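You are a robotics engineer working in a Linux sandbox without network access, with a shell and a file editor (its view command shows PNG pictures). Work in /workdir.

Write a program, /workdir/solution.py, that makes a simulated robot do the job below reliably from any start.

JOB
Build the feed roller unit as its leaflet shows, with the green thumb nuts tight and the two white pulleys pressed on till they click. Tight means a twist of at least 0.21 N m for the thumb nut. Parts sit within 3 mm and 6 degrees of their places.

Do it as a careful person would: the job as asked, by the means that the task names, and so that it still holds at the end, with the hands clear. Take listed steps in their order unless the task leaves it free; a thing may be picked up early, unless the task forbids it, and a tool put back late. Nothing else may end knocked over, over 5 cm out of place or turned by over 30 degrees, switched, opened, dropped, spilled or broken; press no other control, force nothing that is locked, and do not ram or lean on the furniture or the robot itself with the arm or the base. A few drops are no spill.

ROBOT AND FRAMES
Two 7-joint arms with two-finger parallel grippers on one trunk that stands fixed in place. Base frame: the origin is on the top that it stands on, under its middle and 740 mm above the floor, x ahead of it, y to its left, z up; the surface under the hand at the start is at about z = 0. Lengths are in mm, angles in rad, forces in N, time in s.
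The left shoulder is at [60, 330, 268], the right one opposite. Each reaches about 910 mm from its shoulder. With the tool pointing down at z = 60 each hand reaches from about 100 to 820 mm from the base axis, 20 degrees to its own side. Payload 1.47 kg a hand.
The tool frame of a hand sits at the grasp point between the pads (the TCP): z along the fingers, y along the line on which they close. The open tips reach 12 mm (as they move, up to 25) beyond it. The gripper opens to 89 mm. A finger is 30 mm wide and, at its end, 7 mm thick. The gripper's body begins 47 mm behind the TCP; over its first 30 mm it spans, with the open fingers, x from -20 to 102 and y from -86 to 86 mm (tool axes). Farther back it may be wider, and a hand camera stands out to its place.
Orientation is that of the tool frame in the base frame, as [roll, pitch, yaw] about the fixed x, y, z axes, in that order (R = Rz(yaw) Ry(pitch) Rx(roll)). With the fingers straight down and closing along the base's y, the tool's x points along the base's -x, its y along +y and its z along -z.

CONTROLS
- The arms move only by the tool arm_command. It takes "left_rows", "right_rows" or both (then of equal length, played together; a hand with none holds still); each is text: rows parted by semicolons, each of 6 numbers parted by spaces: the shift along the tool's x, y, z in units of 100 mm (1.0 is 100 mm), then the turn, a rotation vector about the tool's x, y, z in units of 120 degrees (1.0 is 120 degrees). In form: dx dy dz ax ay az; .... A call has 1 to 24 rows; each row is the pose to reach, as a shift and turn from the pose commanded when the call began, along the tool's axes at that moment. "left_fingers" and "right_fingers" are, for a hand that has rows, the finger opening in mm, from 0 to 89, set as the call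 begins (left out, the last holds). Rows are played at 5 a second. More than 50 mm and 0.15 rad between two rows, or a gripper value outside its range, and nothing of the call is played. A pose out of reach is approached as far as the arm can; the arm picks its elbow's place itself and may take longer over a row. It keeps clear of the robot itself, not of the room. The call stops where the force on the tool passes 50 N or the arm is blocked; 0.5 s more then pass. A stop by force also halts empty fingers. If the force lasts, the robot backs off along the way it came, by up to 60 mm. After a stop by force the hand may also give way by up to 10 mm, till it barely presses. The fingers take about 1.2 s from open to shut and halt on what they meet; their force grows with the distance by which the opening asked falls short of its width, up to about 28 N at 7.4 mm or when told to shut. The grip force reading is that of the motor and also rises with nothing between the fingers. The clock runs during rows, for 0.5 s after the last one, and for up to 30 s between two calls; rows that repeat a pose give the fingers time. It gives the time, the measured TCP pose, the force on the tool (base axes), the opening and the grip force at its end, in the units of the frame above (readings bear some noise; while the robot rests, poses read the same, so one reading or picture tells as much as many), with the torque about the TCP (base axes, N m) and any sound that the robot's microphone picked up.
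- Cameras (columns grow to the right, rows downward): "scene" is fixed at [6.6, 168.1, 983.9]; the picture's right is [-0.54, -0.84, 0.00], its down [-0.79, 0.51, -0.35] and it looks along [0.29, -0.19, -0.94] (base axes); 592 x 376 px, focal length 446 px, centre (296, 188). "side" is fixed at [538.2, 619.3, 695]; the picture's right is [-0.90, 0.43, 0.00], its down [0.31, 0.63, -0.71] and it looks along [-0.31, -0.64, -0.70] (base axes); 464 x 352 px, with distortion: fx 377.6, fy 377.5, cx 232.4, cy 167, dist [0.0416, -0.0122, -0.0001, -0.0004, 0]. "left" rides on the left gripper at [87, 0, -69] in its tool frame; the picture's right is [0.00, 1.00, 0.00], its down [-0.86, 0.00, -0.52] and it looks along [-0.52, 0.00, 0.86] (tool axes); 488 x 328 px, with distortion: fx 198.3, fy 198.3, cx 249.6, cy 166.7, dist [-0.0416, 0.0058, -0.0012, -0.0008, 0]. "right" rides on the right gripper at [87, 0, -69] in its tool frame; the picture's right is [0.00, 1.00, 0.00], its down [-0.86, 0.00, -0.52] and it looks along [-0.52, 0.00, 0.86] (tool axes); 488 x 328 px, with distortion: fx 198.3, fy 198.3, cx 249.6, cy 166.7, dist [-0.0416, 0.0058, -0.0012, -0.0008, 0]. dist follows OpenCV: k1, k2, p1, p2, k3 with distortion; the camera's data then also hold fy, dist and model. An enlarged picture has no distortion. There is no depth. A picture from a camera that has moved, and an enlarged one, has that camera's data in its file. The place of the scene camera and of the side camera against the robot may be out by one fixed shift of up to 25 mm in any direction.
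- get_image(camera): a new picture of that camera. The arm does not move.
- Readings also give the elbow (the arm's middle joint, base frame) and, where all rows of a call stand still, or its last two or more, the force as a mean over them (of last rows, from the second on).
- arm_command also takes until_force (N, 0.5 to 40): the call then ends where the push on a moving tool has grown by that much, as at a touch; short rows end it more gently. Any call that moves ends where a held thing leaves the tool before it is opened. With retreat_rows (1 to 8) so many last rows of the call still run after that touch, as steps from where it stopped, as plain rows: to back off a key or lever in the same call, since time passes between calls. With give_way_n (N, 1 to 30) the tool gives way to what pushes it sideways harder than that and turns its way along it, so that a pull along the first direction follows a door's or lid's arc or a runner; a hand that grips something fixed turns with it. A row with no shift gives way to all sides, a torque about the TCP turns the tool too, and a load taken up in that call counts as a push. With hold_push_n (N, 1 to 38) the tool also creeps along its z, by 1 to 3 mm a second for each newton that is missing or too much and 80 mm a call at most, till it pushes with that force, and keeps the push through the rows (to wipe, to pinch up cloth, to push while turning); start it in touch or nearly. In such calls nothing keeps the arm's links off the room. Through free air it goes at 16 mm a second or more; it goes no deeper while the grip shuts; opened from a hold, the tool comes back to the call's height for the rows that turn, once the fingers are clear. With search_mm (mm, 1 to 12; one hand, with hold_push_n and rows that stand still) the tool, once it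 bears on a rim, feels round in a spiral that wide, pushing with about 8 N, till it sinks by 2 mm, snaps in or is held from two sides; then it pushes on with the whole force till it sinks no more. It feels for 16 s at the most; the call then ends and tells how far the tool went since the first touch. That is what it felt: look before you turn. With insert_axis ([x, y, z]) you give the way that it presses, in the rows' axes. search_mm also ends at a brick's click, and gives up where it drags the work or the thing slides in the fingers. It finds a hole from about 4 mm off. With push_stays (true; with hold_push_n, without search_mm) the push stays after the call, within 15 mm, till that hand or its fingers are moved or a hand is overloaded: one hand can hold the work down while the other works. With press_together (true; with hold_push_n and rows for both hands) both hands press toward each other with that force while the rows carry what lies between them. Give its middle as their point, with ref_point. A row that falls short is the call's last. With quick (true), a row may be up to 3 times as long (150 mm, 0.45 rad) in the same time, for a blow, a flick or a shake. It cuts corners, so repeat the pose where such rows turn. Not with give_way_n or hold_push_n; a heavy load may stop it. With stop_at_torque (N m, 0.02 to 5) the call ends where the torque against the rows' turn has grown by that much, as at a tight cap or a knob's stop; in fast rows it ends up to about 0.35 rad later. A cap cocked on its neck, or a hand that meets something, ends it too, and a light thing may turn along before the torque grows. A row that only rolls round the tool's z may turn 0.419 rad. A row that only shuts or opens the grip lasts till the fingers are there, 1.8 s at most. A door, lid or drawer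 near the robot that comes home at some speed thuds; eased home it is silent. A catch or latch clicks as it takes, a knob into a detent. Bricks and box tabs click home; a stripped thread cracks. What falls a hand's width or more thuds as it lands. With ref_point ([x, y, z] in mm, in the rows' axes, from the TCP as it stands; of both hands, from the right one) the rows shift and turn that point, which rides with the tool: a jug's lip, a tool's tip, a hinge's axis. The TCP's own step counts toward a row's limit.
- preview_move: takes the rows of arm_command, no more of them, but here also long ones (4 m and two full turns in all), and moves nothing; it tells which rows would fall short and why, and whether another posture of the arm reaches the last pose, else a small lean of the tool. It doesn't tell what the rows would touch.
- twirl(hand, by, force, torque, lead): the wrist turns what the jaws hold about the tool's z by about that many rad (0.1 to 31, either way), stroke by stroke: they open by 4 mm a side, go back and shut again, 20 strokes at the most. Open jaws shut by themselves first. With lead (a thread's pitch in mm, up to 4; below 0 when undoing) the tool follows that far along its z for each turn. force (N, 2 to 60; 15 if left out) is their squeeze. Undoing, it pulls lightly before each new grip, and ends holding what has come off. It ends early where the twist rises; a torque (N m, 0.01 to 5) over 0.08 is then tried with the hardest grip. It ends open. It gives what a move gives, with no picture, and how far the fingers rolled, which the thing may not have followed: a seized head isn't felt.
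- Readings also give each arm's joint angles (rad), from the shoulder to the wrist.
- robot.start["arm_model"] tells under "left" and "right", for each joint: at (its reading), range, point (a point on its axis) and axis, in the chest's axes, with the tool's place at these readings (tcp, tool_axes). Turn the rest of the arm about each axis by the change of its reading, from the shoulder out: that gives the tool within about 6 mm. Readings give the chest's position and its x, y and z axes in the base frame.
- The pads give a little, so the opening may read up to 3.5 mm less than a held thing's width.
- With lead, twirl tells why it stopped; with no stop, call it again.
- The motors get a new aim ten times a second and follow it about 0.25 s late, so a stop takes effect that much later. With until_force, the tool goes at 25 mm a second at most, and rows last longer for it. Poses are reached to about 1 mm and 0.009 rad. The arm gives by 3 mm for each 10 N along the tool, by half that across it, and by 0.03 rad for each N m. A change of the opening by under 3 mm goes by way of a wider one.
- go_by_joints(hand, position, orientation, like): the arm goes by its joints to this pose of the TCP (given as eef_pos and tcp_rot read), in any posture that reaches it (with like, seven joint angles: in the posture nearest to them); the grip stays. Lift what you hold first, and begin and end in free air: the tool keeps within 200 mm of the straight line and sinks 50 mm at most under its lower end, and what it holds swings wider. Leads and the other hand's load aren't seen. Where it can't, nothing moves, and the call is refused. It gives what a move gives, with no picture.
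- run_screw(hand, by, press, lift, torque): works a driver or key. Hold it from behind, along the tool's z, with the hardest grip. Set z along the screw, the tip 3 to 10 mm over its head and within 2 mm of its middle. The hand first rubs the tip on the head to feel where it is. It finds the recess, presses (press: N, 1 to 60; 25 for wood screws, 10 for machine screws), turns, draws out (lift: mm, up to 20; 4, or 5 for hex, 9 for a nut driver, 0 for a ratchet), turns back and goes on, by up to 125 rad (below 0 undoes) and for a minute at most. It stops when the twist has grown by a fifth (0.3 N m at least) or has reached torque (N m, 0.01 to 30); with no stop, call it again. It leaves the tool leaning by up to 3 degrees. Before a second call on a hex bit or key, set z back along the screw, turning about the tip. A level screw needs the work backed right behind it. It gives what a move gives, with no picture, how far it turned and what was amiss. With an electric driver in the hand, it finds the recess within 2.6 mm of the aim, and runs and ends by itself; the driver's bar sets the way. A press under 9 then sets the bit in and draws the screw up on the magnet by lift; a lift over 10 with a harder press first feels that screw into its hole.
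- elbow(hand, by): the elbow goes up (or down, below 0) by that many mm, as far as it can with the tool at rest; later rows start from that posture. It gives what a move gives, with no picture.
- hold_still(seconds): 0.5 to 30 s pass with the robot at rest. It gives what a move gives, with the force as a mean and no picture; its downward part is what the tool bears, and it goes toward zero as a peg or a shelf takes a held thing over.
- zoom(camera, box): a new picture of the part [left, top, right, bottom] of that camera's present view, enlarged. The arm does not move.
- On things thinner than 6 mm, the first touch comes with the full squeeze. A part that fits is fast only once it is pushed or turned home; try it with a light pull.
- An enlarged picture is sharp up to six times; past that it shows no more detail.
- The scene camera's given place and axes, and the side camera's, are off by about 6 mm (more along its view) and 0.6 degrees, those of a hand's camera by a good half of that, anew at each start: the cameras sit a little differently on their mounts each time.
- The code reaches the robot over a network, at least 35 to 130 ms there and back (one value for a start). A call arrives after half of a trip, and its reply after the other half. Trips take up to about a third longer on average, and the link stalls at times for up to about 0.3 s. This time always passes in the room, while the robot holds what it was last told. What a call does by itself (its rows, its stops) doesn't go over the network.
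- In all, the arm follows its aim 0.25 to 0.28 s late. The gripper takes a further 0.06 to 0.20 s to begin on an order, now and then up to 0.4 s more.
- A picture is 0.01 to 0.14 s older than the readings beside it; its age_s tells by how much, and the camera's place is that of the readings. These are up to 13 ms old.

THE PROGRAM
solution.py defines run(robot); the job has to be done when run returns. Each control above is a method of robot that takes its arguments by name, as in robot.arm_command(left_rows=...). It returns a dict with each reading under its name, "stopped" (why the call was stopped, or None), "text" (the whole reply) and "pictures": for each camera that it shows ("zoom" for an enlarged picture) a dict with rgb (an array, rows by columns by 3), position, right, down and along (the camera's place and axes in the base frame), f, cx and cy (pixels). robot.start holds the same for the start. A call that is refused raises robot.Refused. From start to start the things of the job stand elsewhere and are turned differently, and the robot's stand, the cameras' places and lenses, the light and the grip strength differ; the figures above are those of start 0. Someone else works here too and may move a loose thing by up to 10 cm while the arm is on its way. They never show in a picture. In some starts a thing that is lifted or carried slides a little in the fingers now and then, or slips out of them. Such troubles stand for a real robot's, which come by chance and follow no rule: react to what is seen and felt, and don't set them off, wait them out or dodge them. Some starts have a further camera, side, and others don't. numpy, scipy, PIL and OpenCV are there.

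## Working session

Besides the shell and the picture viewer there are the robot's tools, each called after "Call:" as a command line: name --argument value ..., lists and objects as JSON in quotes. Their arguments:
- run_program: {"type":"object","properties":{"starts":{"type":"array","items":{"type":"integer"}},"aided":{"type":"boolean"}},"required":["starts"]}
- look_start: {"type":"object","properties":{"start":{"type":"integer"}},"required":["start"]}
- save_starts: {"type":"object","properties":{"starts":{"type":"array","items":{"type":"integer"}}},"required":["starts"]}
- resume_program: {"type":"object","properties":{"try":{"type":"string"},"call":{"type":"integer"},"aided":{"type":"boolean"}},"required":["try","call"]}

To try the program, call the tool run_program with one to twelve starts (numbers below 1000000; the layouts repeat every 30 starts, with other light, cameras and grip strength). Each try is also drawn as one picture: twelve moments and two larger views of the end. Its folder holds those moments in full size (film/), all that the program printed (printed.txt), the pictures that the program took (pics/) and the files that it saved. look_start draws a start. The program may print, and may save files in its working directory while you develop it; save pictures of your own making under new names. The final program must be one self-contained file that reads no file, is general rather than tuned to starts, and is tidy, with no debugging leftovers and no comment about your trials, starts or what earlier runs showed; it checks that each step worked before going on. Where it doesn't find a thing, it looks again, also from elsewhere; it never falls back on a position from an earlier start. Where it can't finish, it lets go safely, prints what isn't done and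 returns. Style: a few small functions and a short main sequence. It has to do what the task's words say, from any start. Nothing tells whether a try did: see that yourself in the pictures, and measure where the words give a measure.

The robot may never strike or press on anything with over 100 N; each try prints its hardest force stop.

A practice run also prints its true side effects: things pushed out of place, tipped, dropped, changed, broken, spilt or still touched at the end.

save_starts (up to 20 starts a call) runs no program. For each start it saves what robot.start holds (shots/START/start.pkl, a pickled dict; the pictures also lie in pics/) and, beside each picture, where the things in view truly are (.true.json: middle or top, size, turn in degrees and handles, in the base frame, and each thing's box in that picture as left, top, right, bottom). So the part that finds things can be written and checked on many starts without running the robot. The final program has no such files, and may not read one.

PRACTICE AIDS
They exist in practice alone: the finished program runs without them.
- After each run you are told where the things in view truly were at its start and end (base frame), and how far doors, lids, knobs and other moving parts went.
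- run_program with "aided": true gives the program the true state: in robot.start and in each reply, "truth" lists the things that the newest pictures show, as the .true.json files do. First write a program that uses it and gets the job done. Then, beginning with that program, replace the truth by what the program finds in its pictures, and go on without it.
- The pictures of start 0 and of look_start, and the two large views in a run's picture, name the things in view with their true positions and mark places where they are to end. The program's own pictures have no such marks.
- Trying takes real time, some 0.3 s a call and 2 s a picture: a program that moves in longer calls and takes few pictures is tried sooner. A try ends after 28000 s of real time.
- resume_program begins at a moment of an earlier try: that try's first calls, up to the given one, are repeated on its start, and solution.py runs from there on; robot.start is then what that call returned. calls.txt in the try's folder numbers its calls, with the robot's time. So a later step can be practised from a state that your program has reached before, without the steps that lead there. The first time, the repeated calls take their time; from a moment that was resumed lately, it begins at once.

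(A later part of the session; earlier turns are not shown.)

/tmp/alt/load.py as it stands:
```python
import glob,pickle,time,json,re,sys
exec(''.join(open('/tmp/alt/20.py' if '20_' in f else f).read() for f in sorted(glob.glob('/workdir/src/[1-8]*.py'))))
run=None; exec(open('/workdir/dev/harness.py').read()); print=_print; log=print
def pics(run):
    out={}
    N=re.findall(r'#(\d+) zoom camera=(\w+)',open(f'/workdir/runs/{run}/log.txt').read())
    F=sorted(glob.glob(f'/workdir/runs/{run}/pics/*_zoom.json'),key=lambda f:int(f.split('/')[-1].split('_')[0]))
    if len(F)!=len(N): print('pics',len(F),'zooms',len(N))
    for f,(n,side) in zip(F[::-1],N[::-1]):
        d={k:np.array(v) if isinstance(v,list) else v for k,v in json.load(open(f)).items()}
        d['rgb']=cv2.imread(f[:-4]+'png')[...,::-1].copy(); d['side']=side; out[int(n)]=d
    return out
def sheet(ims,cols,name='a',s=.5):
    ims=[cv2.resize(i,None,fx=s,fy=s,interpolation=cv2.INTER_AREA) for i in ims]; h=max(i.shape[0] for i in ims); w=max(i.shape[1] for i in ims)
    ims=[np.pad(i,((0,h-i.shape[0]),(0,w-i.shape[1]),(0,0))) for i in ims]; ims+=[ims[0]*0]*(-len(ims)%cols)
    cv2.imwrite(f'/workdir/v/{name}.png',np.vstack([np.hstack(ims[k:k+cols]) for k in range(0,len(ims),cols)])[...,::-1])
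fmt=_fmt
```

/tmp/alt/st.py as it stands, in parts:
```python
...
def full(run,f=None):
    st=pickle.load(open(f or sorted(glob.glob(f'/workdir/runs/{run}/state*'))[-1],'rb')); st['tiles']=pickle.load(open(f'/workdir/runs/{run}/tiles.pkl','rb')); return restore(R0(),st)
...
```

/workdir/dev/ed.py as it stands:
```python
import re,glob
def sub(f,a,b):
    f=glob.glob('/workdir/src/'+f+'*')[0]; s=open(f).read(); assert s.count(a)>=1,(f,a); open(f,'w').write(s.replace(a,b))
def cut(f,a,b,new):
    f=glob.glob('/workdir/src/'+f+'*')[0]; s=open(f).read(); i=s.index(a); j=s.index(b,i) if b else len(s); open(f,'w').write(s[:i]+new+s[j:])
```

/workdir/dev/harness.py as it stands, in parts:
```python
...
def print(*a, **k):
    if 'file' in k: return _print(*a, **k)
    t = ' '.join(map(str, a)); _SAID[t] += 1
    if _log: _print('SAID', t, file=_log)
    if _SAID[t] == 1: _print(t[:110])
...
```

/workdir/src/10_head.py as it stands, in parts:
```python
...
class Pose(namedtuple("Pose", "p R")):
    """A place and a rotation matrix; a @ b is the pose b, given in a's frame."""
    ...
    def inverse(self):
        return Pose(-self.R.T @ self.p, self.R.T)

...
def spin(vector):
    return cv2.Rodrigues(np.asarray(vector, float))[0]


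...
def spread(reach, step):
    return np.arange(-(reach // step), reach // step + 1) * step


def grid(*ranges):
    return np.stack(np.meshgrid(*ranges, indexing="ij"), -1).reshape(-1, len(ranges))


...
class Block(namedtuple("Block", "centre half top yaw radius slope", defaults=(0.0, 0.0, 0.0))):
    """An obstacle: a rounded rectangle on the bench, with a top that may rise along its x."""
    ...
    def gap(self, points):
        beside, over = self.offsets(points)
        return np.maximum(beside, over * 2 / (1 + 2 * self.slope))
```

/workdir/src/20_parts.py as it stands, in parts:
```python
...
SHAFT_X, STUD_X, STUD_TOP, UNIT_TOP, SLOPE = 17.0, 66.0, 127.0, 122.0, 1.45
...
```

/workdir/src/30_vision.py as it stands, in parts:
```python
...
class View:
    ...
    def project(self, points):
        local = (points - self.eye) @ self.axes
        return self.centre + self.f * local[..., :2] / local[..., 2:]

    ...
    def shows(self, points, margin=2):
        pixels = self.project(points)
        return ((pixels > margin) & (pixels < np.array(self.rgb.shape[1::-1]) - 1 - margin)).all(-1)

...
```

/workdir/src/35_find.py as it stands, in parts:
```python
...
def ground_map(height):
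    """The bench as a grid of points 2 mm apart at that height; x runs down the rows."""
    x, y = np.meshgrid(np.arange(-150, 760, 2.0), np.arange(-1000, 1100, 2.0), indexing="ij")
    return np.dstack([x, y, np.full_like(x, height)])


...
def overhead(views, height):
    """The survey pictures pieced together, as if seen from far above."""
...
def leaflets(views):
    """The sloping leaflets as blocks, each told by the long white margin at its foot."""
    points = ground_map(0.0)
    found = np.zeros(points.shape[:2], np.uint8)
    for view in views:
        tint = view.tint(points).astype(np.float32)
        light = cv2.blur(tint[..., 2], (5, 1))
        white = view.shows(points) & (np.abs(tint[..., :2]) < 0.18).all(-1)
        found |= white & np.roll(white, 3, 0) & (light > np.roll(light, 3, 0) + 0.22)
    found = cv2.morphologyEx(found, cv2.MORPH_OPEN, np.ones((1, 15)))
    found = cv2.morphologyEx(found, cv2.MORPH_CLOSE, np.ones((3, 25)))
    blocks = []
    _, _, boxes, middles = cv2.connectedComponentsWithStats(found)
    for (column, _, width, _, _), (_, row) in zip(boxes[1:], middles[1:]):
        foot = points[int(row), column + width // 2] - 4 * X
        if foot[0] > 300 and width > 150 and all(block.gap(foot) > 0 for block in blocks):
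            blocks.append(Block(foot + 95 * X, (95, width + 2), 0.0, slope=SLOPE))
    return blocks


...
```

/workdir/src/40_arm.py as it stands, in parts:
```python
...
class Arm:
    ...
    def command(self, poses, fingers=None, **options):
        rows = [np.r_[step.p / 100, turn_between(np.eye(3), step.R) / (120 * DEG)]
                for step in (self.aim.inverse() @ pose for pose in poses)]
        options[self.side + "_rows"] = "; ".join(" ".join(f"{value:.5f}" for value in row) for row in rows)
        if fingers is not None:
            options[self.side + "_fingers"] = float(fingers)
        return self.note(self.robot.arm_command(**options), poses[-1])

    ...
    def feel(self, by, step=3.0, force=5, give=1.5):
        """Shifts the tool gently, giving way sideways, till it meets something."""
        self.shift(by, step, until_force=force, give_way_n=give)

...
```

```bash
cd /workdir; cat dev/st.py; cat dev/load.py; grep -n "== examine\|== hints_in\|>> search" runs/030_start56/log.txt | sed 's/  */ /g' | cut -c1-260 | sed -n '1,38p'
```

```text
from load import *
class R0:
    def __init__(s): s.start=pickle.load(open('/workdir/shots/0/start.pkl','rb'))
def state(f):
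    if not f.endswith('.pkl'): f=sorted(glob.glob('/workdir/runs/'+f+'/state*.pkl'))[-1]
    return restore(R0(),pickle.load(open(f,'rb')))
def plan(b,name='a',extra=()):
    y0=b.base.p[1]; S=1.2
    xs,ys=np.meshgrid(np.arange(520,-60,-1/S),np.arange(y0+400,y0-400,-1/S),indexing='ij')
    P=np.dstack([xs,ys,0*xs]); H=np.zeros(xs.shape)
    for k in b.blocks():
        be,ov=k.offsets(P); H=np.where(be<=0,np.maximum(H,-ov),H)
    im=cv2.applyColorMap((np.sqrt(H.clip(0,160)/160)*255).astype(np.uint8),cv2.COLORMAP_VIRIDIS)
    for f in b.loose: cv2.putText(im,f.shape.name.split()[-1][:3],(int((y0+400-f.pose.p[1])*S)+10,int((520-f.pose.p[0])*S)),0,.4,(255,255,255))
    cv2.imwrite(f'/workdir/v/{name}.png',im); return im
def full(run,f=None):
    st=pickle.load(open(f or sorted(glob.glob(f'/workdir/runs/{run}/state*'))[-1],'rb')); st['tiles']=pickle.load(open(f'/workdir/runs/{run}/tiles.pkl','rb')); return restore(R0(),st)
def viewer(run,b):
    P=pics(run); A={a.side:a for a in b.arms}
    return P,lambda n,d=260: View(P[n],d,A[P[n]['side']].error,A[P[n]['side']].grey)
import glob,pickle,time,json,re,sys
exec(''.join(open(f).read() for f in sorted(glob.glob('/workdir/src/[1-8]*.py'))))
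run=None; exec(open('/workdir/dev/harness.py').read()); print=_print; log=print
def pics(run):
    out={}
    N=re.findall(r'#(\d+) zoom camera=(\w+)',open(f'/workdir/runs/{run}/log.txt').read())
    F=sorted(glob.glob(f'/workdir/runs/{run}/pics/*_zoom.json'),key=lambda f:int(f.split('/')[-1].split('_')[0]))
    if len(F)!=len(N): print('pics',len(F),'zooms',len(N))
    for f,(n,side) in zip(F[::-1],N[::-1]):
        d={k:np.array(v) if isinstance(v,list) else v for k,v in json.load(open(f)).items()}
        d['rgb']=cv2.imread(f[:-4]+'png')[...,::-1].copy(); d['side']=side; out[int(n)]=d
    return out
def sheet(ims,cols,name='a',s=.5):
    ims=[cv2.resize(i,None,fx=s,fy=s,interpolation=cv2.INTER_AREA) for i in ims]; h=max(i.shape[0] for i in ims); w=max(i.shape[1] for i in ims)
    ims=[np.pad(i,((0,h-i.shape[0]),(0,w-i.shape[1]),(0,0))) for i in ims]; ims+=[ims[0]*0]*(-len(ims)%cols)
    cv2.imwrite(f'/workdir/v/{name}.png',np.vstack([np.hstack(ims[k:k+cols]) for k in range(0,len(ims),cols)])[...,::-1])
fmt=_fmt
122:== examine shaft [332. 104. 73.] t0/0 s0.33 -> shaft [331.7 103.6 73.3] t0/-71 s0.66 cpu1 #116
128:== examine pillar [332. 216. 52.] t0/0 s0.33 -> pillar [331.7 215.8 50.4] t0/-13 s0.87 cpu1 #120
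140:== examine shaft [ 332. -182. 73.] t0/0 s0.33 -> shaft [ 331. -182. 74.8] t0/-61 s0.62 cpu3 #130
146:== examine pillar [ 332. -294. 52.] t0/0 s0.33 -> pillar [ 331.2 -293.9 51.8] t0/-59 s0.92 cpu1 #134
147:== hints_in <<run_path>.View object at 0x7f62255b5a90> -> [] cpu3 #134
148:== hints_in <<run_path>.View object at 0x7f62255e4550> -> [] cpu3 #134
149:== hints_in <<run_path>.View object at 0x7f62129ca5d0> -> [] cpu2 #134
150:== hints_in <<run_path>.View object at 0x7f6212a38b00> -> [sleeve [302.2 284.3 19. ] t0/0 s0.61 | sleeve [306.7 288.5 13. ] t90/30 s0.23 | bush [192.8 312.3 13.2] t0/0 s0.55 | bush [193.1 309.5 15. ] t90/105 s0.32 | roller [191.3 316.4 19. ] t90/15 s0.21] 
151:== hints_in <<run_path>.View object at 0x7f6212a38c30> -> [bush [197.5 308.3 13.2] t0/0 s0.54 | bush [195.1 306.9 15. ] t90/15 s0.28 | sleeve [308.1 281.4 19. ] t0/0 s0.65 | sleeve [310.9 276.5 13. ] t90/120 s0.27] cpu1 #134
152:== hints_in <<run_path>.View object at 0x7f6212ffd910> -> [sleeve [307.3 280.1 19. ] t0/0 s0.74 | sleeve [308.6 274.6 13. ] t90/105 s0.30 | bush [196.6 307.1 13.2] t0/0 s0.61 | bush [194.1 307.2 15. ] t90/15 s0.28 | roller [197.3 307.4 19. ] t90/105 s0.16 
153:== hints_in <<run_path>.View object at 0x7f6212f8f9b0> -> [sleeve [307.2 278.5 19. ] t0/0 s0.71 | sleeve [307.6 277.3 13. ] t90/120 s0.33 | bush [195.5 306.7 13.2] t0/0 s0.62 | bush [196.3 306. 15. ] t90/120 s0.30 | sleeve [ 448.2 -220. 13. ] t90/0 s0.22 |
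154:== hints_in <<run_path>.View object at 0x7f6212f8ead0> -> [bush [116. -25. 13.2] t0/0 s0.39 | roller [116.9 -24.1 15. ] t0/0 s0.75 | pulley [117.5 -22. 11. ] t0/0 s0.26 | pulley [119.4 -25.6 17. ] t90/0 s0.30 | sleeve [165.1 43.1 19. ] t0/0 s0.16 | sleeve 
155:== hints_in <<run_path>.View object at 0x7f621301a750> -> [] cpu2 #134
156:== hints_in <<run_path>.View object at 0x7f621301a050> -> [bush [ 366.5 -544. 13.2] t180/0 s0.18] cpu3 #134
157:== hints_in <<run_path>.View object at 0x7f6223154f50> -> [bush [ 385.2 -555.2 13.2] t0/0 s0.18 | pulley [ 383.5 -554.1 11. ] t0/0 s0.20 | pulley [ 372.6 -550. 17. ] t90/0 s0.35 | pulley [ 379.6 -498.8 17. ] t90/0 s0.34 | pulley [ 220.4 -497.8 11. ] t0/0 s
158:== hints_in <<run_path>.View object at 0x7f622558d8b0> -> [pulley [ 253.9 -496.3 17. ] t90/135 s0.35 | bush [ 182.9 -323.5 13.2] t0/0 s0.31 | roller [ 182.5 -324.8 15. ] t0/0 s0.53 | roller [ 173.6 -331.5 19. ] t90/45 s0.24 | pulley [ 181. -319.6 11. ] t0/
159:== hints_in <<run_path>.View object at 0x7f62129cec10> -> [pulley [ 372.7 -511.3 17. ] t90/0 s0.38 | pulley [ 379.7 -488.6 17. ] t90/0 s0.40 | pulley [ 222. -524.4 17. ] t90/135 s0.33 | pulley [ 366.9 -459.8 11. ] t0/0 s0.15 | pulley [ 373.7 -461.7 17. ] t
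160:== hints_in <<run_path>.View object at 0x7f62129cedd0> -> [pulley [ 440. -209.3 17. ] t90/0 s0.28 | bush [ 302.4 -432.7 15. ] t90/150 s0.24 | bush [ 278.2 -436.3 13.3] t180/0 s0.24 | bush [ 289. -447.1 15. ] t90/135 s0.19 | pulley [ 439.6 -183.4 17. ] t90/
161:== hints_in <<run_path>.View object at 0x7f6212a4e680> -> [sleeve [ 454.3 -343.9 19. ] t0/0 s0.15 | sleeve [ 456.6 -343.5 13. ] t90/75 s0.18 | bush [ 501.6 -210.8 15. ] t90/180 s0.24 | nut [ 461.4 -233.5 18.8] t90/-165 s0.25 | pulley [ 441.3 -249. 17. ] t9
162:== hints_in <<run_path>.View object at 0x7f6212a265d0> -> [pulley [ 382.3 -147.8 11. ] t0/0 s0.40 | bush [113.6 -27.7 13.2] t180/0 s0.36 | roller [116.1 -26.8 15. ] t0/0 s0.59 | pulley [118.3 -26.2 11. ] t0/0 s0.23 | pulley [114.6 -24.3 17. ] t90/105 s0.21
171:== examine roller [ 275.6 -262.3 15. ] t0/0 s0.83 -> roller [ 276.5 -261.1 18.9] t0/-136 s0.87 cpu2 #141
180:== examine pulley [ 204.4 -171.5 11. ] t0/0 s0.76 -> pulley [ 206.3 -170.9 15.3] t0/-50 s0.90 cpu2 #148
187:== examine plate [332. -38. 5.] t0/0 s0.67 -> plate [330.8 -40.1 5.1] t0/-25 s0.80 cpu1 #153
197:== examine nut [287.3 42. 12. ] t0/0 s0.74 -> nut [286.4 39. 8.3] t0/-84 s0.75 cpu2 #161
204:== examine roller [116.9 -24.1 15. ] t0/0 s0.75 -> roller [115.8 -26.4 11.5] t0/65 s0.82 cpu2 #166
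213:== examine nut [ 80. -228.6 12. ] t0/0 s0.71 -> nut [ 79.6 -229.7 7.9] t0/76 s0.77 cpu2 #173
222:== examine sleeve [ 4.5 -230.1 19. ] t0/0 s0.69 -> sleeve [ 3.4 -232. 14.8] t0/-49 s0.90 cpu1 #180
240:== examine roller [ 182.5 -324.8 15. ] t0/0 s0.53 -> roller [ 181.9 -322.1 15.9] t25/-90 s0.77 cpu66 #196
250:== examine pulley [ 384.1 -148. 11. ] t0/0 s0.80 -> pulley [ 384.3 -149. 7.3] t0/-33 s0.91 cpu2 #204
269:== examine bush [ 537.8 -150.6 15. ] t90/150 s0.30 -> None cpu20 #221
289:== examine bush [ 534.6 -186.8 15. ] t90/150 s0.28 -> None cpu65 #239
308:== examine bush [ 501.6 -210.8 15. ] t90/180 s0.24 -> None cpu59 #256
316:== examine bush [ 456.2 -351.1 13.2] t0/0 s0.49 -> bush [ 457.2 -351.2 8.9] t0/110 s0.86 cpu1 #262
326:== examine bush [ 292.9 -373.9 15. ] t90/30 s0.19 -> None cpu35 #270
336:== examine bush [ 307. -397.8 15. ] t90/180 s0.19 -> None cpu47 #278
354:== examine bush [ 492.5 -171.5 15. ] t90/0 s0.15 -> None cpu68 #294
373:== examine bush [ 571.2 -196.4 15. ] t90/15 s0.25 -> None cpu62 #311
382:== examine roller [-11.6 152. 15. ] t0/0 s0.80 -> roller [-14. 151.1 10.8] t0/-63 s0.91 cpu1 #318
```

View /workdir/runs/030_start56/film.png

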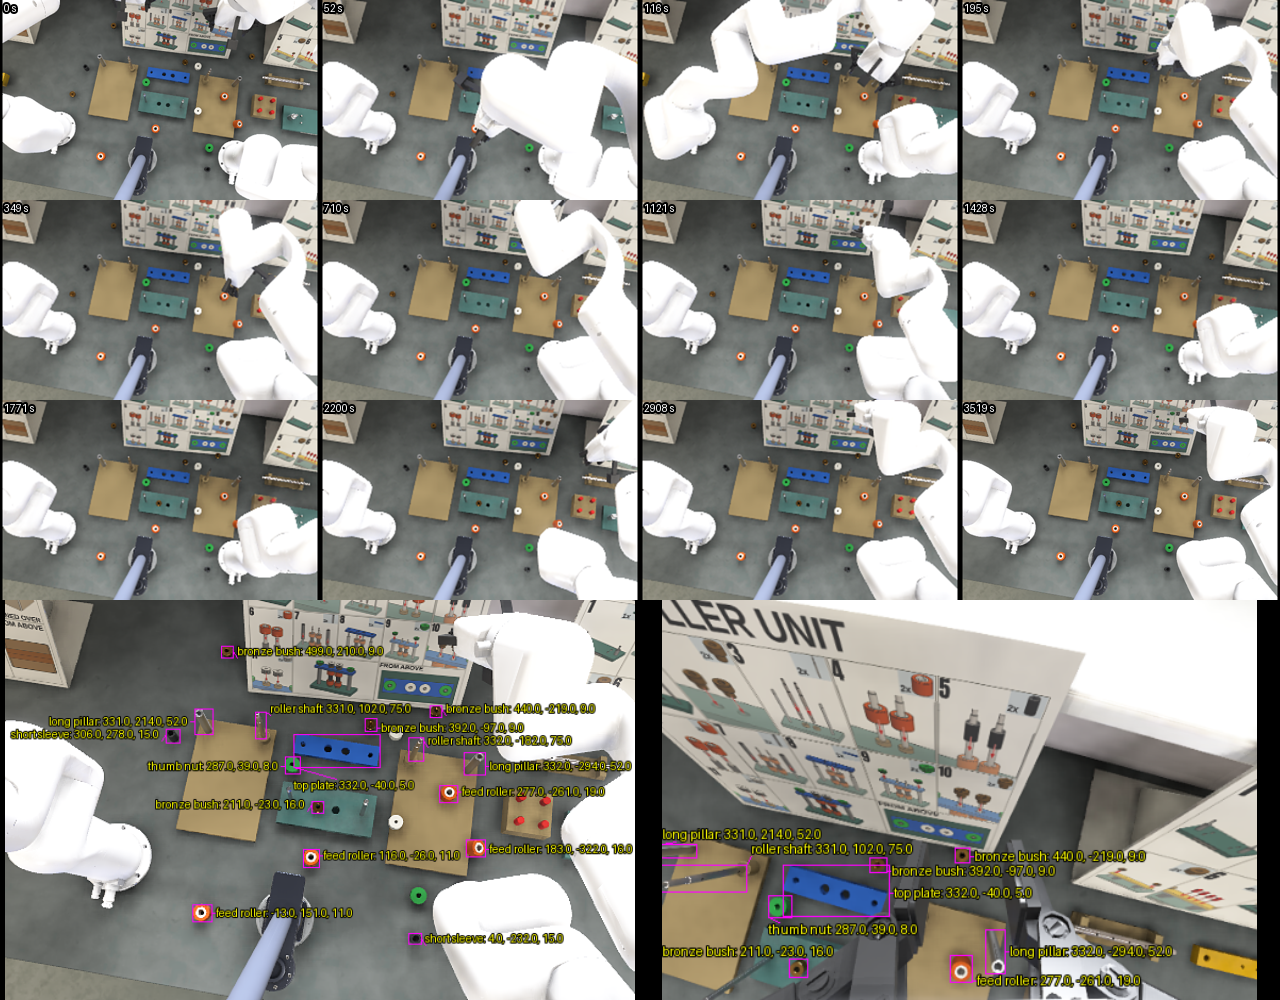

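```bash
cd /workdir/dev; cat > /tmp/t.py <<'E'
import sys; sys.path.insert(0,'/workdir/dev')
from st import *
b=full('030_start56')
for k in b.fixtures: print(np.round(k.centre,0),np.round(k.half,0),round(k.top),round(k.yaw,2),k.slope)
v=overhead(b.tiles,0.0); im=v.rgb.clip(0,255).astype(np.uint8).copy()
for k in b.fixtures:
    if k.slope:
        a=v.project(np.array([k.centre[0]-k.half[0],k.centre[1]-k.half[1],0])); c=v.project(np.array([k.centre[0]+k.half[0],k.centre[1]+k.half[1],0]))
        cv2.rectangle(im,tuple(a.astype(int).tolist()),tuple(c.astype(int).tolist()),(255,0,255),1)
cv2.imwrite('/workdir/v/a.png',im[::-1,::-1,::-1])
print([ (np.round(k.centre),k.half) for k in leaflets(b.tiles)])
E
python3 /tmp/t.py
```

```text
[449.  72.   0.] [ 95 168] 0 0.0 1.45
[467. 724.   0.] [ 95 216] 0 0.0 1.45
[ 533. -600.    0.] [ 95 218] 0 0.0 1.45
[741. 266.   0.] [ 95 193] 0 0.0 1.45
[242. 160.   4.] [112.  75.   4.] 8 0.0 0.0
[ 242. -238.    4.] [112.  75.   4.] 8 0.0 0.0
[ 256. -412.    8.] [42. 42.  8.] 15 0.0 0.0
[ 256. -412.    8.] [31 31] 55 0.0 0.0
[332. 104.  73.] [0 0] 25 0.0 0.0
[ 331. -182.   75.] [0 0] 25 0.0 0.0
[(array([467., 722.,   0.]), (95, np.int32(217))), (array([523., -48.,   0.]), (95, np.int32(220))), (array([ 533., -606.,    0.]), (95, np.int32(218))), (array([741., 264.,   0.]), (95, np.int32(193)))]
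```

View /workdir/v/a.png

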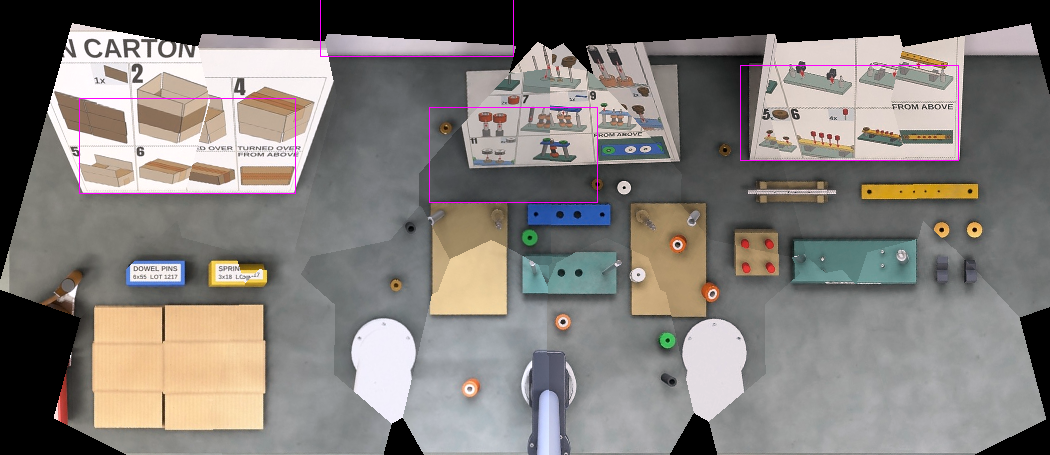

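```bash
cd /workdir/dev; ls ../runs/*/tiles.pkl | wc -l; cat > t_leaf.py <<'E'
from st import *
def cands(views):
    points = ground_map(0.0)
    found = np.zeros(points.shape[:2], np.uint8)
    for view in views:
        tint = view.tint(points).astype(np.float32)
        light = cv2.blur(tint[..., 2], (5, 1))
        white = view.shows(points) & (np.abs(tint[..., :2]) < 0.18).all(-1)
        found |= white & np.roll(white, 3, 0) & (light > np.roll(light, 3, 0) + 0.22)
    found = cv2.morphologyEx(found, cv2.MORPH_OPEN, np.ones((1, 15)))
    found = cv2.morphologyEx(found, cv2.MORPH_CLOSE, np.ones((3, 25)))
    _, _, boxes, middles = cv2.connectedComponentsWithStats(found)
    out=[]
    for (column, _, width, h, _), (_, row) in zip(boxes[1:], middles[1:]):
        foot = points[int(row), column + width // 2] - 4 * X
        if 600 > foot[0] > 300 and width > 90:
            band = foot + grid(np.r_[-60:-14:5, 15:61:5], spread(width, 6), [0]).reshape(20, -1, 3)
            steps=[]
            for view in views:
                m=view.shows(band).all(0)
                if m.any():
                    l=view.tint(band[:,m])[...,2]; steps+=list(np.median(l[10:],0)-np.median(l[:10],0))
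            out.append((foot,width,h,np.median(steps) if steps else np.nan))
    return out
for f in sorted(glob.glob('/workdir/runs/0[23][0-9]_*/tiles.pkl')):
    r=f.split('/')[-2]
    try: b=full(r)
    except Exception as e: continue
    o=cands(b.tiles); keep=[]
    s=''
    for foot,w,h,st in o:
        inside=any(k.gap(foot)<=0 for k in keep)
        if not inside and w>150 and st>0.15: keep.append(Block(foot + 95 * X, (95, w + 2), 0.0, slope=SLOPE))
        if not inside: s+=' | %.0f %.0f w%d h%d %.2f'%(foot[0]-b.base.p[0],foot[1]-b.base.p[1],w,h,st)
    print(r[:3],r[9:],'y0 %.0f'%b.base.p[1],s)
E
python3 t_leaf.py
```

```text
42
021 1 y0 -190  | 160 762 w212 h3 0.44 | 228 -14 w213 h5 0.17 | 228 -570 w214 h4 0.32
021 11 y0 109  | 71 -565 w124 h2 -0.10 | 159 -443 w97 h2 -0.14 | 159 733 w189 h3 0.45 | 209 -57 w216 h12 0.34 | 225 -569 w213 h6 0.73
021 12 y0 -41  | 72 -567 w125 h2 -0.06 | 160 761 w213 h4 0.31 | 218 -9 w217 h11 0.37 | 226 -565 w216 h6 0.55
021 13 y0 510  | 162 -444 w99 h2 -0.15 | 212 0 w213 h4 0.08 | 226 -568 w213 h5 0.26
021 14 y0 -91  | 161 761 w215 h3 0.47 | 163 -441 w97 h3 -0.19 | 221 13 w216 h7 0.40 | 227 -567 w215 h4 0.67
021 25 y0 109  | 161 731 w185 h4 0.15 | 163 -441 w96 h2 -0.13 | 225 -27 w213 h7 -0.16 | 229 -567 w212 h4 0.21 | 283 -149 w107 h4 0.41
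021 3 y0 110  | 161 -444 w95 h2 -0.29 | 161 742 w196 h4 0.41 | 199 16 w216 h12 0.44 | 227 -568 w214 h6 0.83
021 4 y0 -190  | 72 -566 w122 h2 -0.09 | 162 762 w212 h3 0.41 | 220 -18 w214 h6 0.52 | 226 -568 w214 h6 0.59
021 5 y0 410  | 164 -446 w100 h3 -0.07 | 216 12 w211 h8 -0.11 | 228 -568 w212 h4 0.16
021 6 y0 -89  | 71 -567 w97 h1 -0.12 | 159 -441 w96 h3 -0.16 | 161 761 w215 h4 0.47 | 215 55 w218 h7 0.42 | 225 -571 w215 h6 0.77
021 8 y0 11  | 78 -567 w127 h3 -0.06 | 162 763 w215 h4 0.34 | 188 -679 w91 h1 -0.05 | 222 17 w216 h5 0.40 | 228 -571 w212 h4 0.76
021 9 y0 160  | 161 -448 w102 h3 -0.06 | 161 712 w165 h5 -0.05 | 215 54 w211 h4 -0.06 | 227 -568 w212 h4 0.23 | 267 658 w121 h1 -0.19
023 16 y0 409  | 163 -445 w102 h3 -0.17 | 225 5 w213 h4 0.05 | 227 -567 w215 h4 0.45
023 17 y0 408  | 161 -444 w103 h3 -0.25 | 215 -84 w213 h9 0.66 | 227 -564 w216 h7 0.89
023 18 y0 -290  | 161 760 w214 h4 0.29 | 219 -14 w211 h8 0.16 | 225 -534 w177 h2 0.56 | 239 1210 w93 h3 0.78
023 19 y0 -191  | 161 -445 w97 h3 -0.13 | 163 761 w212 h6 0.46 | 213 -9 w213 h5 0.42 | 225 -569 w214 h4 0.42
023 20 y0 -89  | 151 -701 w118 h4 -0.15 | 161 761 w211 h4 0.23 | 223 65 w213 h6 -0.08 | 229 -571 w212 h3 0.16 | 285 17 w126 h3 0.22
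023 26 y0 -41  | 160 -441 w93 h1 -0.17 | 162 759 w215 h5 0.29 | 216 -9 w217 h10 0.24 | 226 -565 w214 h4 0.51
025 32 y0 -207  | 74 -549 w126 h3 -0.06 | 146 185 w99 h3 -0.19 | 162 777 w212 h4 0.39 | 204 37 w215 h6 0.86 | 226 -567 w227 h6 0.75
025 37 y0 -291  | 163 -443 w92 h3 -0.21 | 161 761 w215 h5 0.44 | 215 9 w212 h7 0.29 | 227 -531 w179 h6 0.56 | 239 1215 w95 h4 0.71
025 40 y0 110  | 160 732 w186 h4 0.36 | 164 -442 w96 h3 -0.18 | 222 -6 w213 h8 -0.12 | 228 -568 w214 h4 0.47 | 280 -134 w101 h4 0.44
025 41 y0 109  | 72 -553 w107 h2 -0.07 | 162 -441 w96 h2 -0.15 | 160 737 w191 h3 0.27 | 208 -57 w216 h11 0.17 | 226 -567 w213 h4 0.48
025 42 y0 -40  | 159 760 w213 h4 0.26 | 159 -438 w93 h2 -0.17 | 219 -10 w216 h11 0.14 | 225 -568 w213 h6 0.30
025 44 y0 -89  | 161 759 w215 h3 0.49 | 219 11 w218 h8 0.19 | 225 -569 w216 h6 0.65
025 45 y0 8  | 161 762 w215 h4 0.48 | 163 -442 w91 h2 -0.26 | 223 -18 w214 h7 0.27 | 229 -568 w212 h5 0.61
025 46 y0 411  | 164 -445 w102 h4 -0.19 | 226 3 w212 h4 -0.20 | 228 -569 w213 h6 0.15
025 47 y0 409  | 161 -445 w102 h3 -0.25 | 215 -85 w212 h8 0.37 | 227 -565 w216 h6 0.74
025 52 y0 11  | 161 761 w215 h3 0.31 | 211 25 w218 h12 0.23 | 229 -571 w212 h6 0.50
025 54 y0 -41  | 160 -443 w93 h3 -0.14 | 160 761 w216 h5 0.42 | 214 39 w222 h5 0.86 | 226 -565 w217 h4 1.03
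025 55 y0 110  | 160 738 w191 h3 0.28 | 162 -446 w95 h3 -0.25 | 226 -26 w213 h9 0.11 | 228 -570 w214 h4 0.44 | 284 -136 w93 h3 0.43
030 43 y0 509  | 162 -443 w98 h4 -0.13 | 212 1 w212 h4 0.19 | 226 -569 w212 h5 0.22
030 48 y0 -290  | 71 -552 w108 h1 -0.07 | 161 -446 w93 h3 -0.17 | 161 760 w214 h4 0.41 | 217 -14 w211 h8 0.31 | 225 -532 w178 h3 0.57 | 237 1210 w92 h4 0.52
030 49 y0 -189  | 161 761 w210 h4 0.23 | 163 -449 w97 h2 -0.08 | 213 -13 w211 h4 0.32 | 227 -571 w212 h3 0.21
030 50 y0 -90  | 160 -440 w97 h3 -0.17 | 160 760 w214 h4 0.41 | 222 68 w216 h7 0.16 | 226 -568 w215 h3 0.60
030 53 y0 412  | 164 -448 w101 h3 -0.17 | 212 0 w213 h8 -0.15 | 228 -568 w212 h4 0.13
030 56 y0 -38  | 160 760 w215 h4 0.32 | 184 -700 w113 h1 -0.13 | 216 -10 w218 h9 0.62 | 226 -568 w216 h3 0.77
030 57 y0 -191  | 161 761 w211 h3 0.31 | 165 -443 w96 h2 -0.12 | 223 -33 w212 h4 0.42 | 229 -569 w214 h4 0.39
030 58 y0 -91  | 161 761 w214 h4 0.45 | 165 -441 w96 h1 -0.10 | 189 -5 w214 h9 0.07 | 227 -569 w213 h3 0.36
030 59 y0 111  | 75 -571 w127 h2 -0.05 | 163 733 w185 h4 0.15 | 163 -445 w97 h3 -0.11 | 207 -9 w215 h7 0.21 | 229 -569 w214 h6 0.50
030 71 y0 109  | 76 -567 w123 h1 -0.08 | 162 735 w188 h6 0.30 | 164 -443 w97 h3 -0.15 | 210 -59 w218 h11 0.38 | 228 -569 w214 h4 0.61
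030 77 y0 411  | 161 -447 w102 h4 -0.16 | 215 -87 w210 h8 0.20 | 227 -567 w214 h6 0.36
030 82 y0 10  | 162 764 w214 h4 0.20 | 212 26 w214 h10 -0.11 | 230 -570 w210 h6 0.16
```

```bash
cd /workdir/dev; cat > t_leaf.py <<'E'
from st import *
def cands(views,rolls):
    points = ground_map(0.0); F=[np.zeros(points.shape[:2], np.uint8) for _ in rolls]
    for view in views:
        tint = view.tint(points).astype(np.float32)
        light = cv2.blur(tint[..., 2], (5, 1))
        white = view.shows(points) & (np.abs(tint[..., :2]) < 0.18).all(-1)
        for found,rs in zip(F,rolls):
            m=white & (light > np.roll(light, 3, 0) + 0.22)
            for r in rs: m=m&np.roll(white, r, 0)
            found |= m
    for found in F:
        found = cv2.morphologyEx(found, cv2.MORPH_OPEN, np.ones((1, 15)))
        found = cv2.morphologyEx(found, cv2.MORPH_CLOSE, np.ones((3, 25)))
        _, _, boxes, middles = cv2.connectedComponentsWithStats(found)
        yield [(points[int(row), column + width // 2] - 4 * X,width) for (column, _, width, h, _), (_, row) in zip(boxes[1:], middles[1:]) if 300<points[int(row),0,0]<600 and width>45]
for f in sorted(glob.glob('/workdir/runs/0[23][0-9]_*/tiles.pkl')):
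    r=f.split('/')[-2]
    b=full(r); s=''
    for v in b.tiles:
        a=[a for a in b.arms if np.allclose(a.grey,v.grey)][0]
        v.eye,v.axes=Pose(v.eye,v.axes)@Pose(a.error[:3],spin(a.error[3:])).inverse()
    for o in cands(b.tiles,[(3,),(3,6,9)]):
        keep=[]; s+='  ||'
        for foot,w in o:
            inside=any(k.gap(foot)<=0 for k in keep); d=foot-b.base.p
            if not inside and w>150: keep.append(Block(foot + 95 * X, (95, w + 2), 0.0, slope=SLOPE))
            if not inside and (w>150 or abs(d[1])<350): s+=' %.0f/%.0f/%d'%(d[0],d[1],w)
    print(r[9:],s)
E
python3 t_leaf.py
```

```text
1   || 162/758/213 228/-12/213 230/-568/214  || 162/758/213 228/-12/213 228/-568/214
11   || 43/33/58 161/733/190 209/-61/221 223/-575/214  || 161/733/190 209/-61/221 223/-575/214
12   || 142/-199/62 160/763/213 218/-5/216 226/-563/215  || 160/763/213 218/-5/216 226/-563/215
13   || 210/-2/213 224/-568/213  || 210/-2/213 224/-568/213
14   || 157/763/215 217/13/221 223/-561/216  || 157/763/215 217/13/221 223/-561/216
25   || 157/737/185 225/-21/211 231/-569/212  || 157/737/185 225/-21/211 231/-569/212
3   || 163/738/194 199/12/217 225/-570/214  || 163/738/194 199/12/217 225/-570/214
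4   || 156/766/212 222/-20/218 226/-586/224  || 156/766/212 222/-20/218 226/-586/224
5   || 220/12/211 226/-568/209  || 220/12/211 226/-568/209
6   || 119/277/46 165/763/214 217/55/219 223/-569/215  || 165/763/214 217/55/219 223/-569/215
8   || 48/3/92 144/-179/75 150/201/76 164/765/214 194/-9/70 224/17/216 234/-569/212  || 164/765/214 224/17/216 234/-569/212
9   || 163/718/168 217/58/214 225/-564/212  || 163/718/168 217/58/214 225/-564/212
16   || 231/-565/215 229/9/214  || 231/-565/215 229/9/214
17   || 103/-232/52 219/-84/214 227/-566/215  || 219/-84/214 227/-566/215
18   || 161/758/214 221/-16/211 227/-534/177  || 161/758/214 221/-16/211 227/-534/177
19   || 161/763/212 215/-5/216 231/-567/214  || 161/763/212 215/-5/216 231/-567/214
20   || 163/763/212 223/65/213 227/-569/212  || 163/763/212 223/65/213 227/-569/212
26   || 148/199/73 150/-205/67 162/761/217 220/-15/217 224/-573/215  || 162/761/217 220/-15/217 224/-573/215
32   || 40/19/90 118/-15/66 144/215/76 160/771/213 204/41/215 226/-549/214  || 160/771/213 204/41/215 226/-549/214
37   || 165/759/216 215/5/213 227/-531/178  || 165/759/216 215/5/213 227/-531/178
40   || 162/736/186 226/-4/215 230/-570/214  || 162/736/186 226/-4/215 230/-570/214
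41   || 156/737/190 208/-59/219 224/-571/213  || 156/737/190 208/-59/219 224/-571/213
42   || 161/758/214 219/-16/217 225/-572/214  || 161/758/214 219/-16/217 225/-572/214
44   || 163/761/215 217/11/216 223/-563/215  || 163/761/215 217/11/216 221/-563/215
45   || 161/758/215 217/-18/209 225/-560/213  || 161/758/215 217/-18/209 225/-560/213
46   || 228/-569/210 228/1/211  || 228/-569/210 228/1/211
47   || 215/-87/212 227/-565/214  || 215/-87/212 225/-565/214
52   || 159/759/214 213/25/216 233/-575/210  || 159/759/214 213/25/216 233/-575/210
54   || 150/-197/69 164/757/215 216/33/222 224/-571/216  || 164/757/215 216/33/222 224/-571/216
55   || 160/734/189 222/-28/214 228/-568/214  || 160/734/189 222/-28/214 228/-568/214
43   || 208/-1/213 224/-569/212  || 208/-1/213 224/-569/212
48   || 161/760/214 217/-14/211 223/-532/178  || 161/760/214 217/-14/211 223/-532/178
49   || 163/763/211 219/-13/215 233/-587/224  || 163/763/211 219/-13/215 233/-587/224
50   || 162/760/214 220/68/214 224/-566/215  || 162/760/214 220/68/214 224/-566/215
53   || 208/0/212 226/-566/212  || 208/0/212 226/-566/212
56   || 140/-196/71 146/108/165 160/762/214 226/-562/216 274/-128/85  || 160/762/214 212/-6/218 226/-562/216
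57   || 163/765/211 227/-37/215 231/-583/226  || 163/765/211 227/-37/215 231/-583/226
58   || 159/757/214 187/-1/215 231/-565/213  || 159/757/214 187/-1/215 231/-565/213
59   || 109/25/76 161/735/188 205/-5/220 223/-571/215  || 161/735/188 205/-5/220 223/-571/215
71   || 164/733/188 208/-61/216 226/-567/213  || 164/733/188 208/-61/216 226/-567/213
77   || 217/-87/212 229/-565/214  || 217/-87/212 229/-565/214
82   || 162/756/213 212/22/214 230/-572/210  || 162/756/213 212/22/214 230/-572/210
```

```bash
cd /workdir; python3 - <<'E'
import sys; sys.path.insert(0,'/workdir/dev')
from ed import *
sub('35','''        found |= white & np.roll(white, 3, 0) & (light > np.roll(light, 3, 0) + 0.22)''','''        found |= np.all([np.roll(white, rows, 0) for rows in (0, 3, 6, 9)], 0) & (light > np.roll(light, 3, 0) + 0.22)''')
sub('35','each told by the long white margin at its foot.','each told by the long white margin at its foot, with bare bench before it.')
E
show(){ awk "/^>> fit thumb nut/{f=1} /^>> fit bronze/{f=0} f" runs/030_start$1/log.txt | grep -v "zoom\|go_by\|direct_grip\|fits\|== examine\|hints" | sed 's/arm_command //; s/until_force/uf/; s/give_way_n/gw/; s/  */ /g; s/stopped in row/STOP/; s/: F changed.*//' | cut -c1-200; }; show 53 | grep -A14 "   held\| held \[" | grep -v "^--" | head -80
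```

```text
>> clasp nut [346.2 405.1 7.2] t0/-125 s0.66 grip 2.4 left pitch 0 tool [346.2 405.1 32.1] tilt 0 yaw -0 held [ 0. 0. 24.9]
 #675 left_rows=7:[ -0.05 0.07 132.46 0. 0. 0. ] -> t1222 p [346.2, 405.0, 80.9] F [-0.1, 0.7, -0.2] T [0.0, 0.01, 0.01] w 48.5 0.1 
 #676 left_rows=1:[0. 0. 0. 0. 0. 0.] left_fingers=37.6 -> t1223 p [346.0, 405.2, 80.9] F [-0.3, 0.3, 0.1] T [-0.02, 0.02, 0.03] w 37.7 0.0 
 #678 uf=6 left_rows=3:[ 0.4 -0.02 30. 0. 0. 0. ] -> t1225 p [347.5, 404.4, 51.7] F [0.1, -0.4, -0.9] T [-0.01, -0.01, 0.01] w 37.7 0.1 
 #679 uf=6 left_rows=4:[-0.01 0. 20. 0. 0. 0. ] -> t1226 p [347.5, 404.8, 31.9] F [0.5, -1.0, 0.3] T [0.0, -0.02, 0.0] w 37.7 0.0 
 #680 left_rows=1:[0. 0. 0. 0. 0. 0.] left_fingers=0.0 -> t1228 p [347.3, 404.7, 31.7] F [0.0, 0.1, 0.5] T [0.02, 0.04, 0.02] w 29.6 27.5 
== clasp -> None cpu0 #680
 #681 left_rows=4:[ 0.01 -0.01 -25. 0. 0. 0. ] -> t1229 p [346.6, 405.4, 57.1] F [-0.5, 0.8, -0.7] T [-0.02, -0.01, -0.03] w 29.6 28.1 
 #682 left_rows=6:[ 0.06 -0.09 -162.31 0. 0. 0. ] -> t1231 p [346.0, 405.1, 219.2] F [0.8, 0.6, -1.8] T [-0.03, 0.0, 0.02] w 29.6 28.4 
 #684 left_rows=2:[ 0. 0. 30.01 0. 0. 0. ] -> t1234 p [263.6, 476.9, 189.2] F [-0.3, 0.4, -0.4] T [-0.03, -0.01, -0.02] w 29.6 27.7 
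 held [-0.86 -0. 24.7 ] -> [-1.23 1.11 0. ] [ 0. 0.13 -0. ]
 #686 uf=8 left_rows=2:[ 1.29 -1.11 24.01 -0. -0.13 0. ] -> t1238 p [263.0, 478.5, 165.1] F [0.1, 0.1, -0.7] T [-0.01, -0.01, 0.0] w 29.6 28.0 
 #687 uf=5 gw=1.5 left_rows=1:[-0.5 0.34 0. 0. 0. 0. ] -> t1239 p [263.4, 477.8, 165.1] F [-0.9, -0.7, -0.5] T [0.01, 0.02, 0.01] w 29.6 27.8 
 #688 uf=5 gw=1.5 left_rows=5:[ 0.03 -0. 13.36 0. 0. 0. ] -> t1241 p [263.3, 477.6, 156.8] F [-1.2, -0.4, 0.9] T [-0.02, 0.05, -0.01] w 29.6 28.4 STOP 5
 #689 uf=13 gw=1 left_rows=15:[-0.03 0.02 6.56 0. 0. 0. ] -> t1244 p [262.8, 477.3, 153.2] F [1.9, 1.8, 1.4] T [-0.04, 0.03, 0.01] w 29.6 28.1 
== enter left [263. 477.9 145.4] ax[ -0.1 -0.1 -57.3] 13.00 -> True cpu0 #689
 #690 twirl hand=left by=31 force=15 torque=0.28 lead=1.25 -> t1311 p [261.9, 476.0, 149.5] F [-1.3, -0.3, -0.6] T [0.02, 0.0, 0.02] w 45.1 0.0 {'fingers rolled': 19.722, 'strokes': 7}
 #691 left_rows=1:[-0. -0. 1.04 0. 0. 0. ] -> t1312 p [261.8, 475.9, 148.3] F [-0.2, 0.2, 0.0] T [0.0, 0.0, 0.0] w 45.1 0.0 
 #692 twirl hand=left by=31 force=15 torque=0.28 lead=1.25 -> t1374 p [261.4, 476.2, 144.8] F [-0.2, 0.1, 0.1] T [0.01, -0.01, 0.03] w 45.1 0.1 {'fingers rolled': 15.708, 'strokes': 6}
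 #693 twirl hand=left by=31 force=15 torque=0.28 lead=1.25 -> t1399 p [261.9, 476.7, 144.2] F [0.2, -0.1, -0.6] T [-0.02, -0.02, 0.01] w 45.1 0.0 the twist at the wrist rose to the torque asked for {'
 #694 left_rows=1:[0. 0. 0. 0. 0. 0.] left_fingers=54.1 -> t1400 p [261.9, 476.7, 144.1] F [1.1, 0.3, 0.0] T [0.0, 0.0, 0.02] w 54.3 0.1 
 #695 left_rows=4:[ 0.12 -0.05 -30. 0. 0. 0. ] -> t1402 p [261.6, 475.7, 174.4] F [-0.2, -0.3, 0.2] T [-0.02, 0.01, -0.01] w 54.3 0.1 
 #696 left_rows=2:[ 0.15 -0.06 -37.93 0. 0. 0. ] -> t1403 p [262.7, 476.6, 213.2] F [-0.9, 0.4, -0.5] T [0.03, 0.01, -0.03] w 54.3 0.0 
 base plate [262.6 409.7 6.7] t0/0 s0.39 shift 0.2
HEIGHT thumb nut [-0.04 -0.13 0.52]
>> clasp nut [118.2 177.8 8.2] t0/-91 s0.77 grip 2.4 left pitch 20 tool [119.4 174.3 33.2] tilt 20 yaw -72 held [ 5. 0. 24.8]
 #704 left_rows=7:[ 45.32 0. 124.49 0. 0. 0. ] -> t1425 p [119.6, 173.7, 82.8] F [0.0, 0.1, -0.3] T [0.03, -0.03, 0.0] w 54.3 0.1 
 #705 left_rows=1:[0. 0. 0. 0. 0. 0.] left_fingers=37.6 -> t1426 p [119.5, 173.9, 82.8] F [-0.2, 0.8, 0.1] T [0.0, -0.01, 0.0] w 37.4 0.1 
 #707 uf=6 left_rows=3:[13.66 -1.07 26.95 0. 0. 0. ] -> t1428 p [121.5, 171.2, 52.8] F [-0.3, 0.7, 0.3] T [0.01, -0.01, 0.0] w 37.4 0.1 
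 #708 uf=6 left_rows=4:[ 6.84 0. 18.79 0. 0. 0. ] -> t1429 p [121.5, 171.2, 33.0] F [-0.4, 0.2, 0.5] T [-0.01, 0.03, 0.0] w 37.4 0.1 
 #709 left_rows=1:[0. 0. 0. 0. 0. 0.] left_fingers=0.0 -> t1430 p [121.5, 171.3, 33.0] F [0.0, 0.5, -0.5] T [0.0, 0.01, 0.0] w 30.1 27.7 
== clasp -> None cpu0 #709
 #710 left_rows=4:[ -8.55 -0. -23.49 0. 0. 0. ] -> t1432 p [121.4, 171.7, 57.7] F [-0.4, -0.8, -0.2] T [-0.01, -0.04, -0.01] w 30.1 28.3 
 #711 left_rows=5:[ -41.48 -0. -113.94 0. 0. 0. ] -> t1434 p [122.1, 171.9, 180.4] F [0.7, -0.9, -0.3] T [0.0, -0.03, 0.01] w 30.1 28.0 
 #713 left_rows=6:[ 38.16 0. 104.85 0. 0. 0. ] -> t1438 p [399.9, 445.7, 66.8] F [-0.3, -0.6, 0.2] T [0.01, -0.05, -0.03] w 30.1 28.1 
 held [ 5.09 0. 24.58] -> [ 0.43 -1.51 0. ] [-0. 0.27 0. ]
 #715 uf=3 left_rows=13:[12.34 1.51 34.74 0. -0.27 -0. ] -> t1445 p [397.9, 446.6, 33.1] F [-0.5, -0.4, 1.5] T [0.02, -0.02, -0.02] w 30.1 28.1 STOP 13
 #716 left_rows=1:[0. 0. 0. 0. 0. 0.] left_fingers=39.1 -> t1446 p [397.9, 446.5, 33.0] F [0.3, -0.4, -0.1] T [-0.03, 0.0, -0.01] w 39.3 0.1 
 #717 left_rows=4:[-10.26 -0.1 -28.19 0. 0. 0. ] -> t1447 p [397.0, 445.0, 62.7] F [-0.3, -0.2, -0.6] T [-0.01, 0.01, 0.01] w 39.3 0.0 
>> search nut [400. 449.5 8. ] t0/-82 s1.00
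 #718 left_rows=4:[-33.72 -0.33 -92.67 0. 0. 0. ] -> t1449 p [398.8, 445.1, 162.0] F [-0.5, -0.5, 1.1] T [0.03, -0.01, -0.01] w 39.3 0.1 
== search -> None cpu1 #722
== restage -> True cpu9 #722
== fit -> False cpu9 #722
>> fit thumb nut -66.00
>> clasp nut [399.6 452.2 7.3] t0/11 s0.73 grip 2.8 left pitch 0 tool [399.6 452.2 32.2] tilt 0 yaw 12 held [ 0. 0. 24.9]
 #724 left_rows=3:[ 0.02 0. 58.5 0. 0. 0. ] -> t1463 p [399.8, 451.5, 82.7] F [0.6, 0.2, -0.2] T [0.01, 0.0, -0.02] w 39.3 0.1 
 #725 left_rows=1:[0. 0. 0. 0. 0. 0.] left_fingers=37.6 -> t1464 p [399.4, 451.4, 82.3] F [-0.2, -0.2, -0.4] T [-0.01, 0.01, -0.01] w 37.7 0.2 
 #727 uf=6 left_rows=3:[ 0.2 -0.19 30. 0. 0. 0. ] -> t1466 p [400.1, 451.9, 52.1] F [0.6, -0.2, 0.4] T [-0.01, 0.02, 0.01] w 37.7 0.2 
 #728 uf=6 left_rows=4:[ 0.01 -0. 20. 0. 0. 0. ] -> t1467 p [400.3, 451.8, 31.0] F [0.6, -0.2, -0.5] T [0.01, 0.01, -0.01] w 37.7 0.0 
 #729 left_rows=1:[0. 0. 0. 0. 0. 0.] left_fingers=0.0 -> t1468 p [400.3, 451.7, 31.1] F [0.5, -0.6, 0.3] T [-0.03, 0.01, -0.01] w 29.7 27.3 
== clasp -> None cpu0 #729
 #730 left_rows=4:[ -0.01 -0. -25. 0. 0. 0. ] -> t1470 p [399.9, 451.9, 56.5] F [0.7, 0.2, -1.2] T [0.0, 0.02, 0.01] w 29.7 28.0 
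 #731 left_rows=6:[ -0.06 -0. -161.2 0. 0. 0. ] -> t1472 p [400.3, 450.9, 218.7] F [-0.5, -1.1, 0.6] T [-0.03, -0.01, -0.04] w 29.7 27.8 
 #733 left_rows=2:[ 0. 0. 30. 0. 0. 0.] -> t1475 p [262.7, 344.0, 188.3] F [0.9, -0.6, -0.2] T [0.02, -0.04, -0.02] w 29.7 27.7 
 held [-0.45 -0. 23.7 ] -> [ 1.16 -0.75 -0. ] [-0. 0.27 0. ]
 #735 uf=8 left_rows=2:[-1.05 0.75 24. 0. -0.27 -0. ] -> t1479 p [261.2, 344.9, 164.6] F [-0.5, -0.4, 0.1] T [-0.01, 0.01, -0.01] w 29.7 28.0 
 #736 uf=5 gw=1.5 left_rows=1:[ 1.35 0.45 -0.01 0. 0. 0. ] -> t1480 p [261.2, 343.4, 164.2] F [-0.3, 0.5, -0.5] T [0.01, 0.0, 0.03] w 29.7 27.9 
 #737 uf=5 gw=1.5 left_rows=5:[ 0.06 0. 13.46 0. 0. 0. ] -> t1482 p [262.0, 343.0, 152.8] F [1.1, -4.0, 2.4] T [-0.07, 0.07, 0.01] w 29.7 27.7 
== enter left [261.6 343.5 144.4] ax[ -0.2 0.2 -57.3] 13.00 -> True cpu0 #737
 #738 twirl hand=left by=31 force=15 torque=0.28 lead=1.25 -> t1546 p [259.6, 344.3, 148.3] F [0.6, 0.6, -0.3] T [-0.02, 0.03, -0.01] w 45.2 0.0 {'fingers rolled': 18.5, 'strokes': 7}
 #739 twirl hand=left by=31 force=15 torque=0.28 lead=1.25 -> t1608 p [259.6, 344.7, 145.2] F [-0.6, -0.5, 0.5] T [-0.02, 0.0, -0.02] w 44.4 0.0 {'fingers rolled': 15.708, 'strokes': 6}
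 #740 twirl hand=left by=31 force=15 torque=0.28 lead=1.25 -> t1642 p [260.1, 344.2, 144.4] F [0.7, 0.1, 1.0] T [0.02, -0.01, 0.0] w 44.4 0.0 the twist at the wrist rose to the torque asked for {'fing
 #741 left_rows=1:[0. 0. 0. 0. 0. 0.] left_fingers=53.4 -> t1643 p [260.1, 344.2, 144.4] F [-1.0, 0.7, 0.1] T [0.02, 0.0, 0.0] w 53.1 0.0 
 #742 left_rows=4:[ 0.33 0.05 -30. 0. 0. 0. ] -> t1644 p [260.2, 344.8, 174.7] F [-1.1, -0.7, -0.4] T [-0.03, 0.01, -0.01] w 53.1 0.1 
 #743 left_rows=2:[ 0.42 0.06 -37.83 0. 0. 0. ] -> t1645 p [260.0, 343.6, 212.7] F [-1.2, 0.2, -0.4] T [0.02, 0.03, 0.01] w 53.1 0.1 
 base plate [261.4 409.9 6.7] t0/0 s0.44 shift 2.4
HEIGHT thumb nut [ 0.02 -0.26 0.5 ]
== fit -> True cpu5 #749
```

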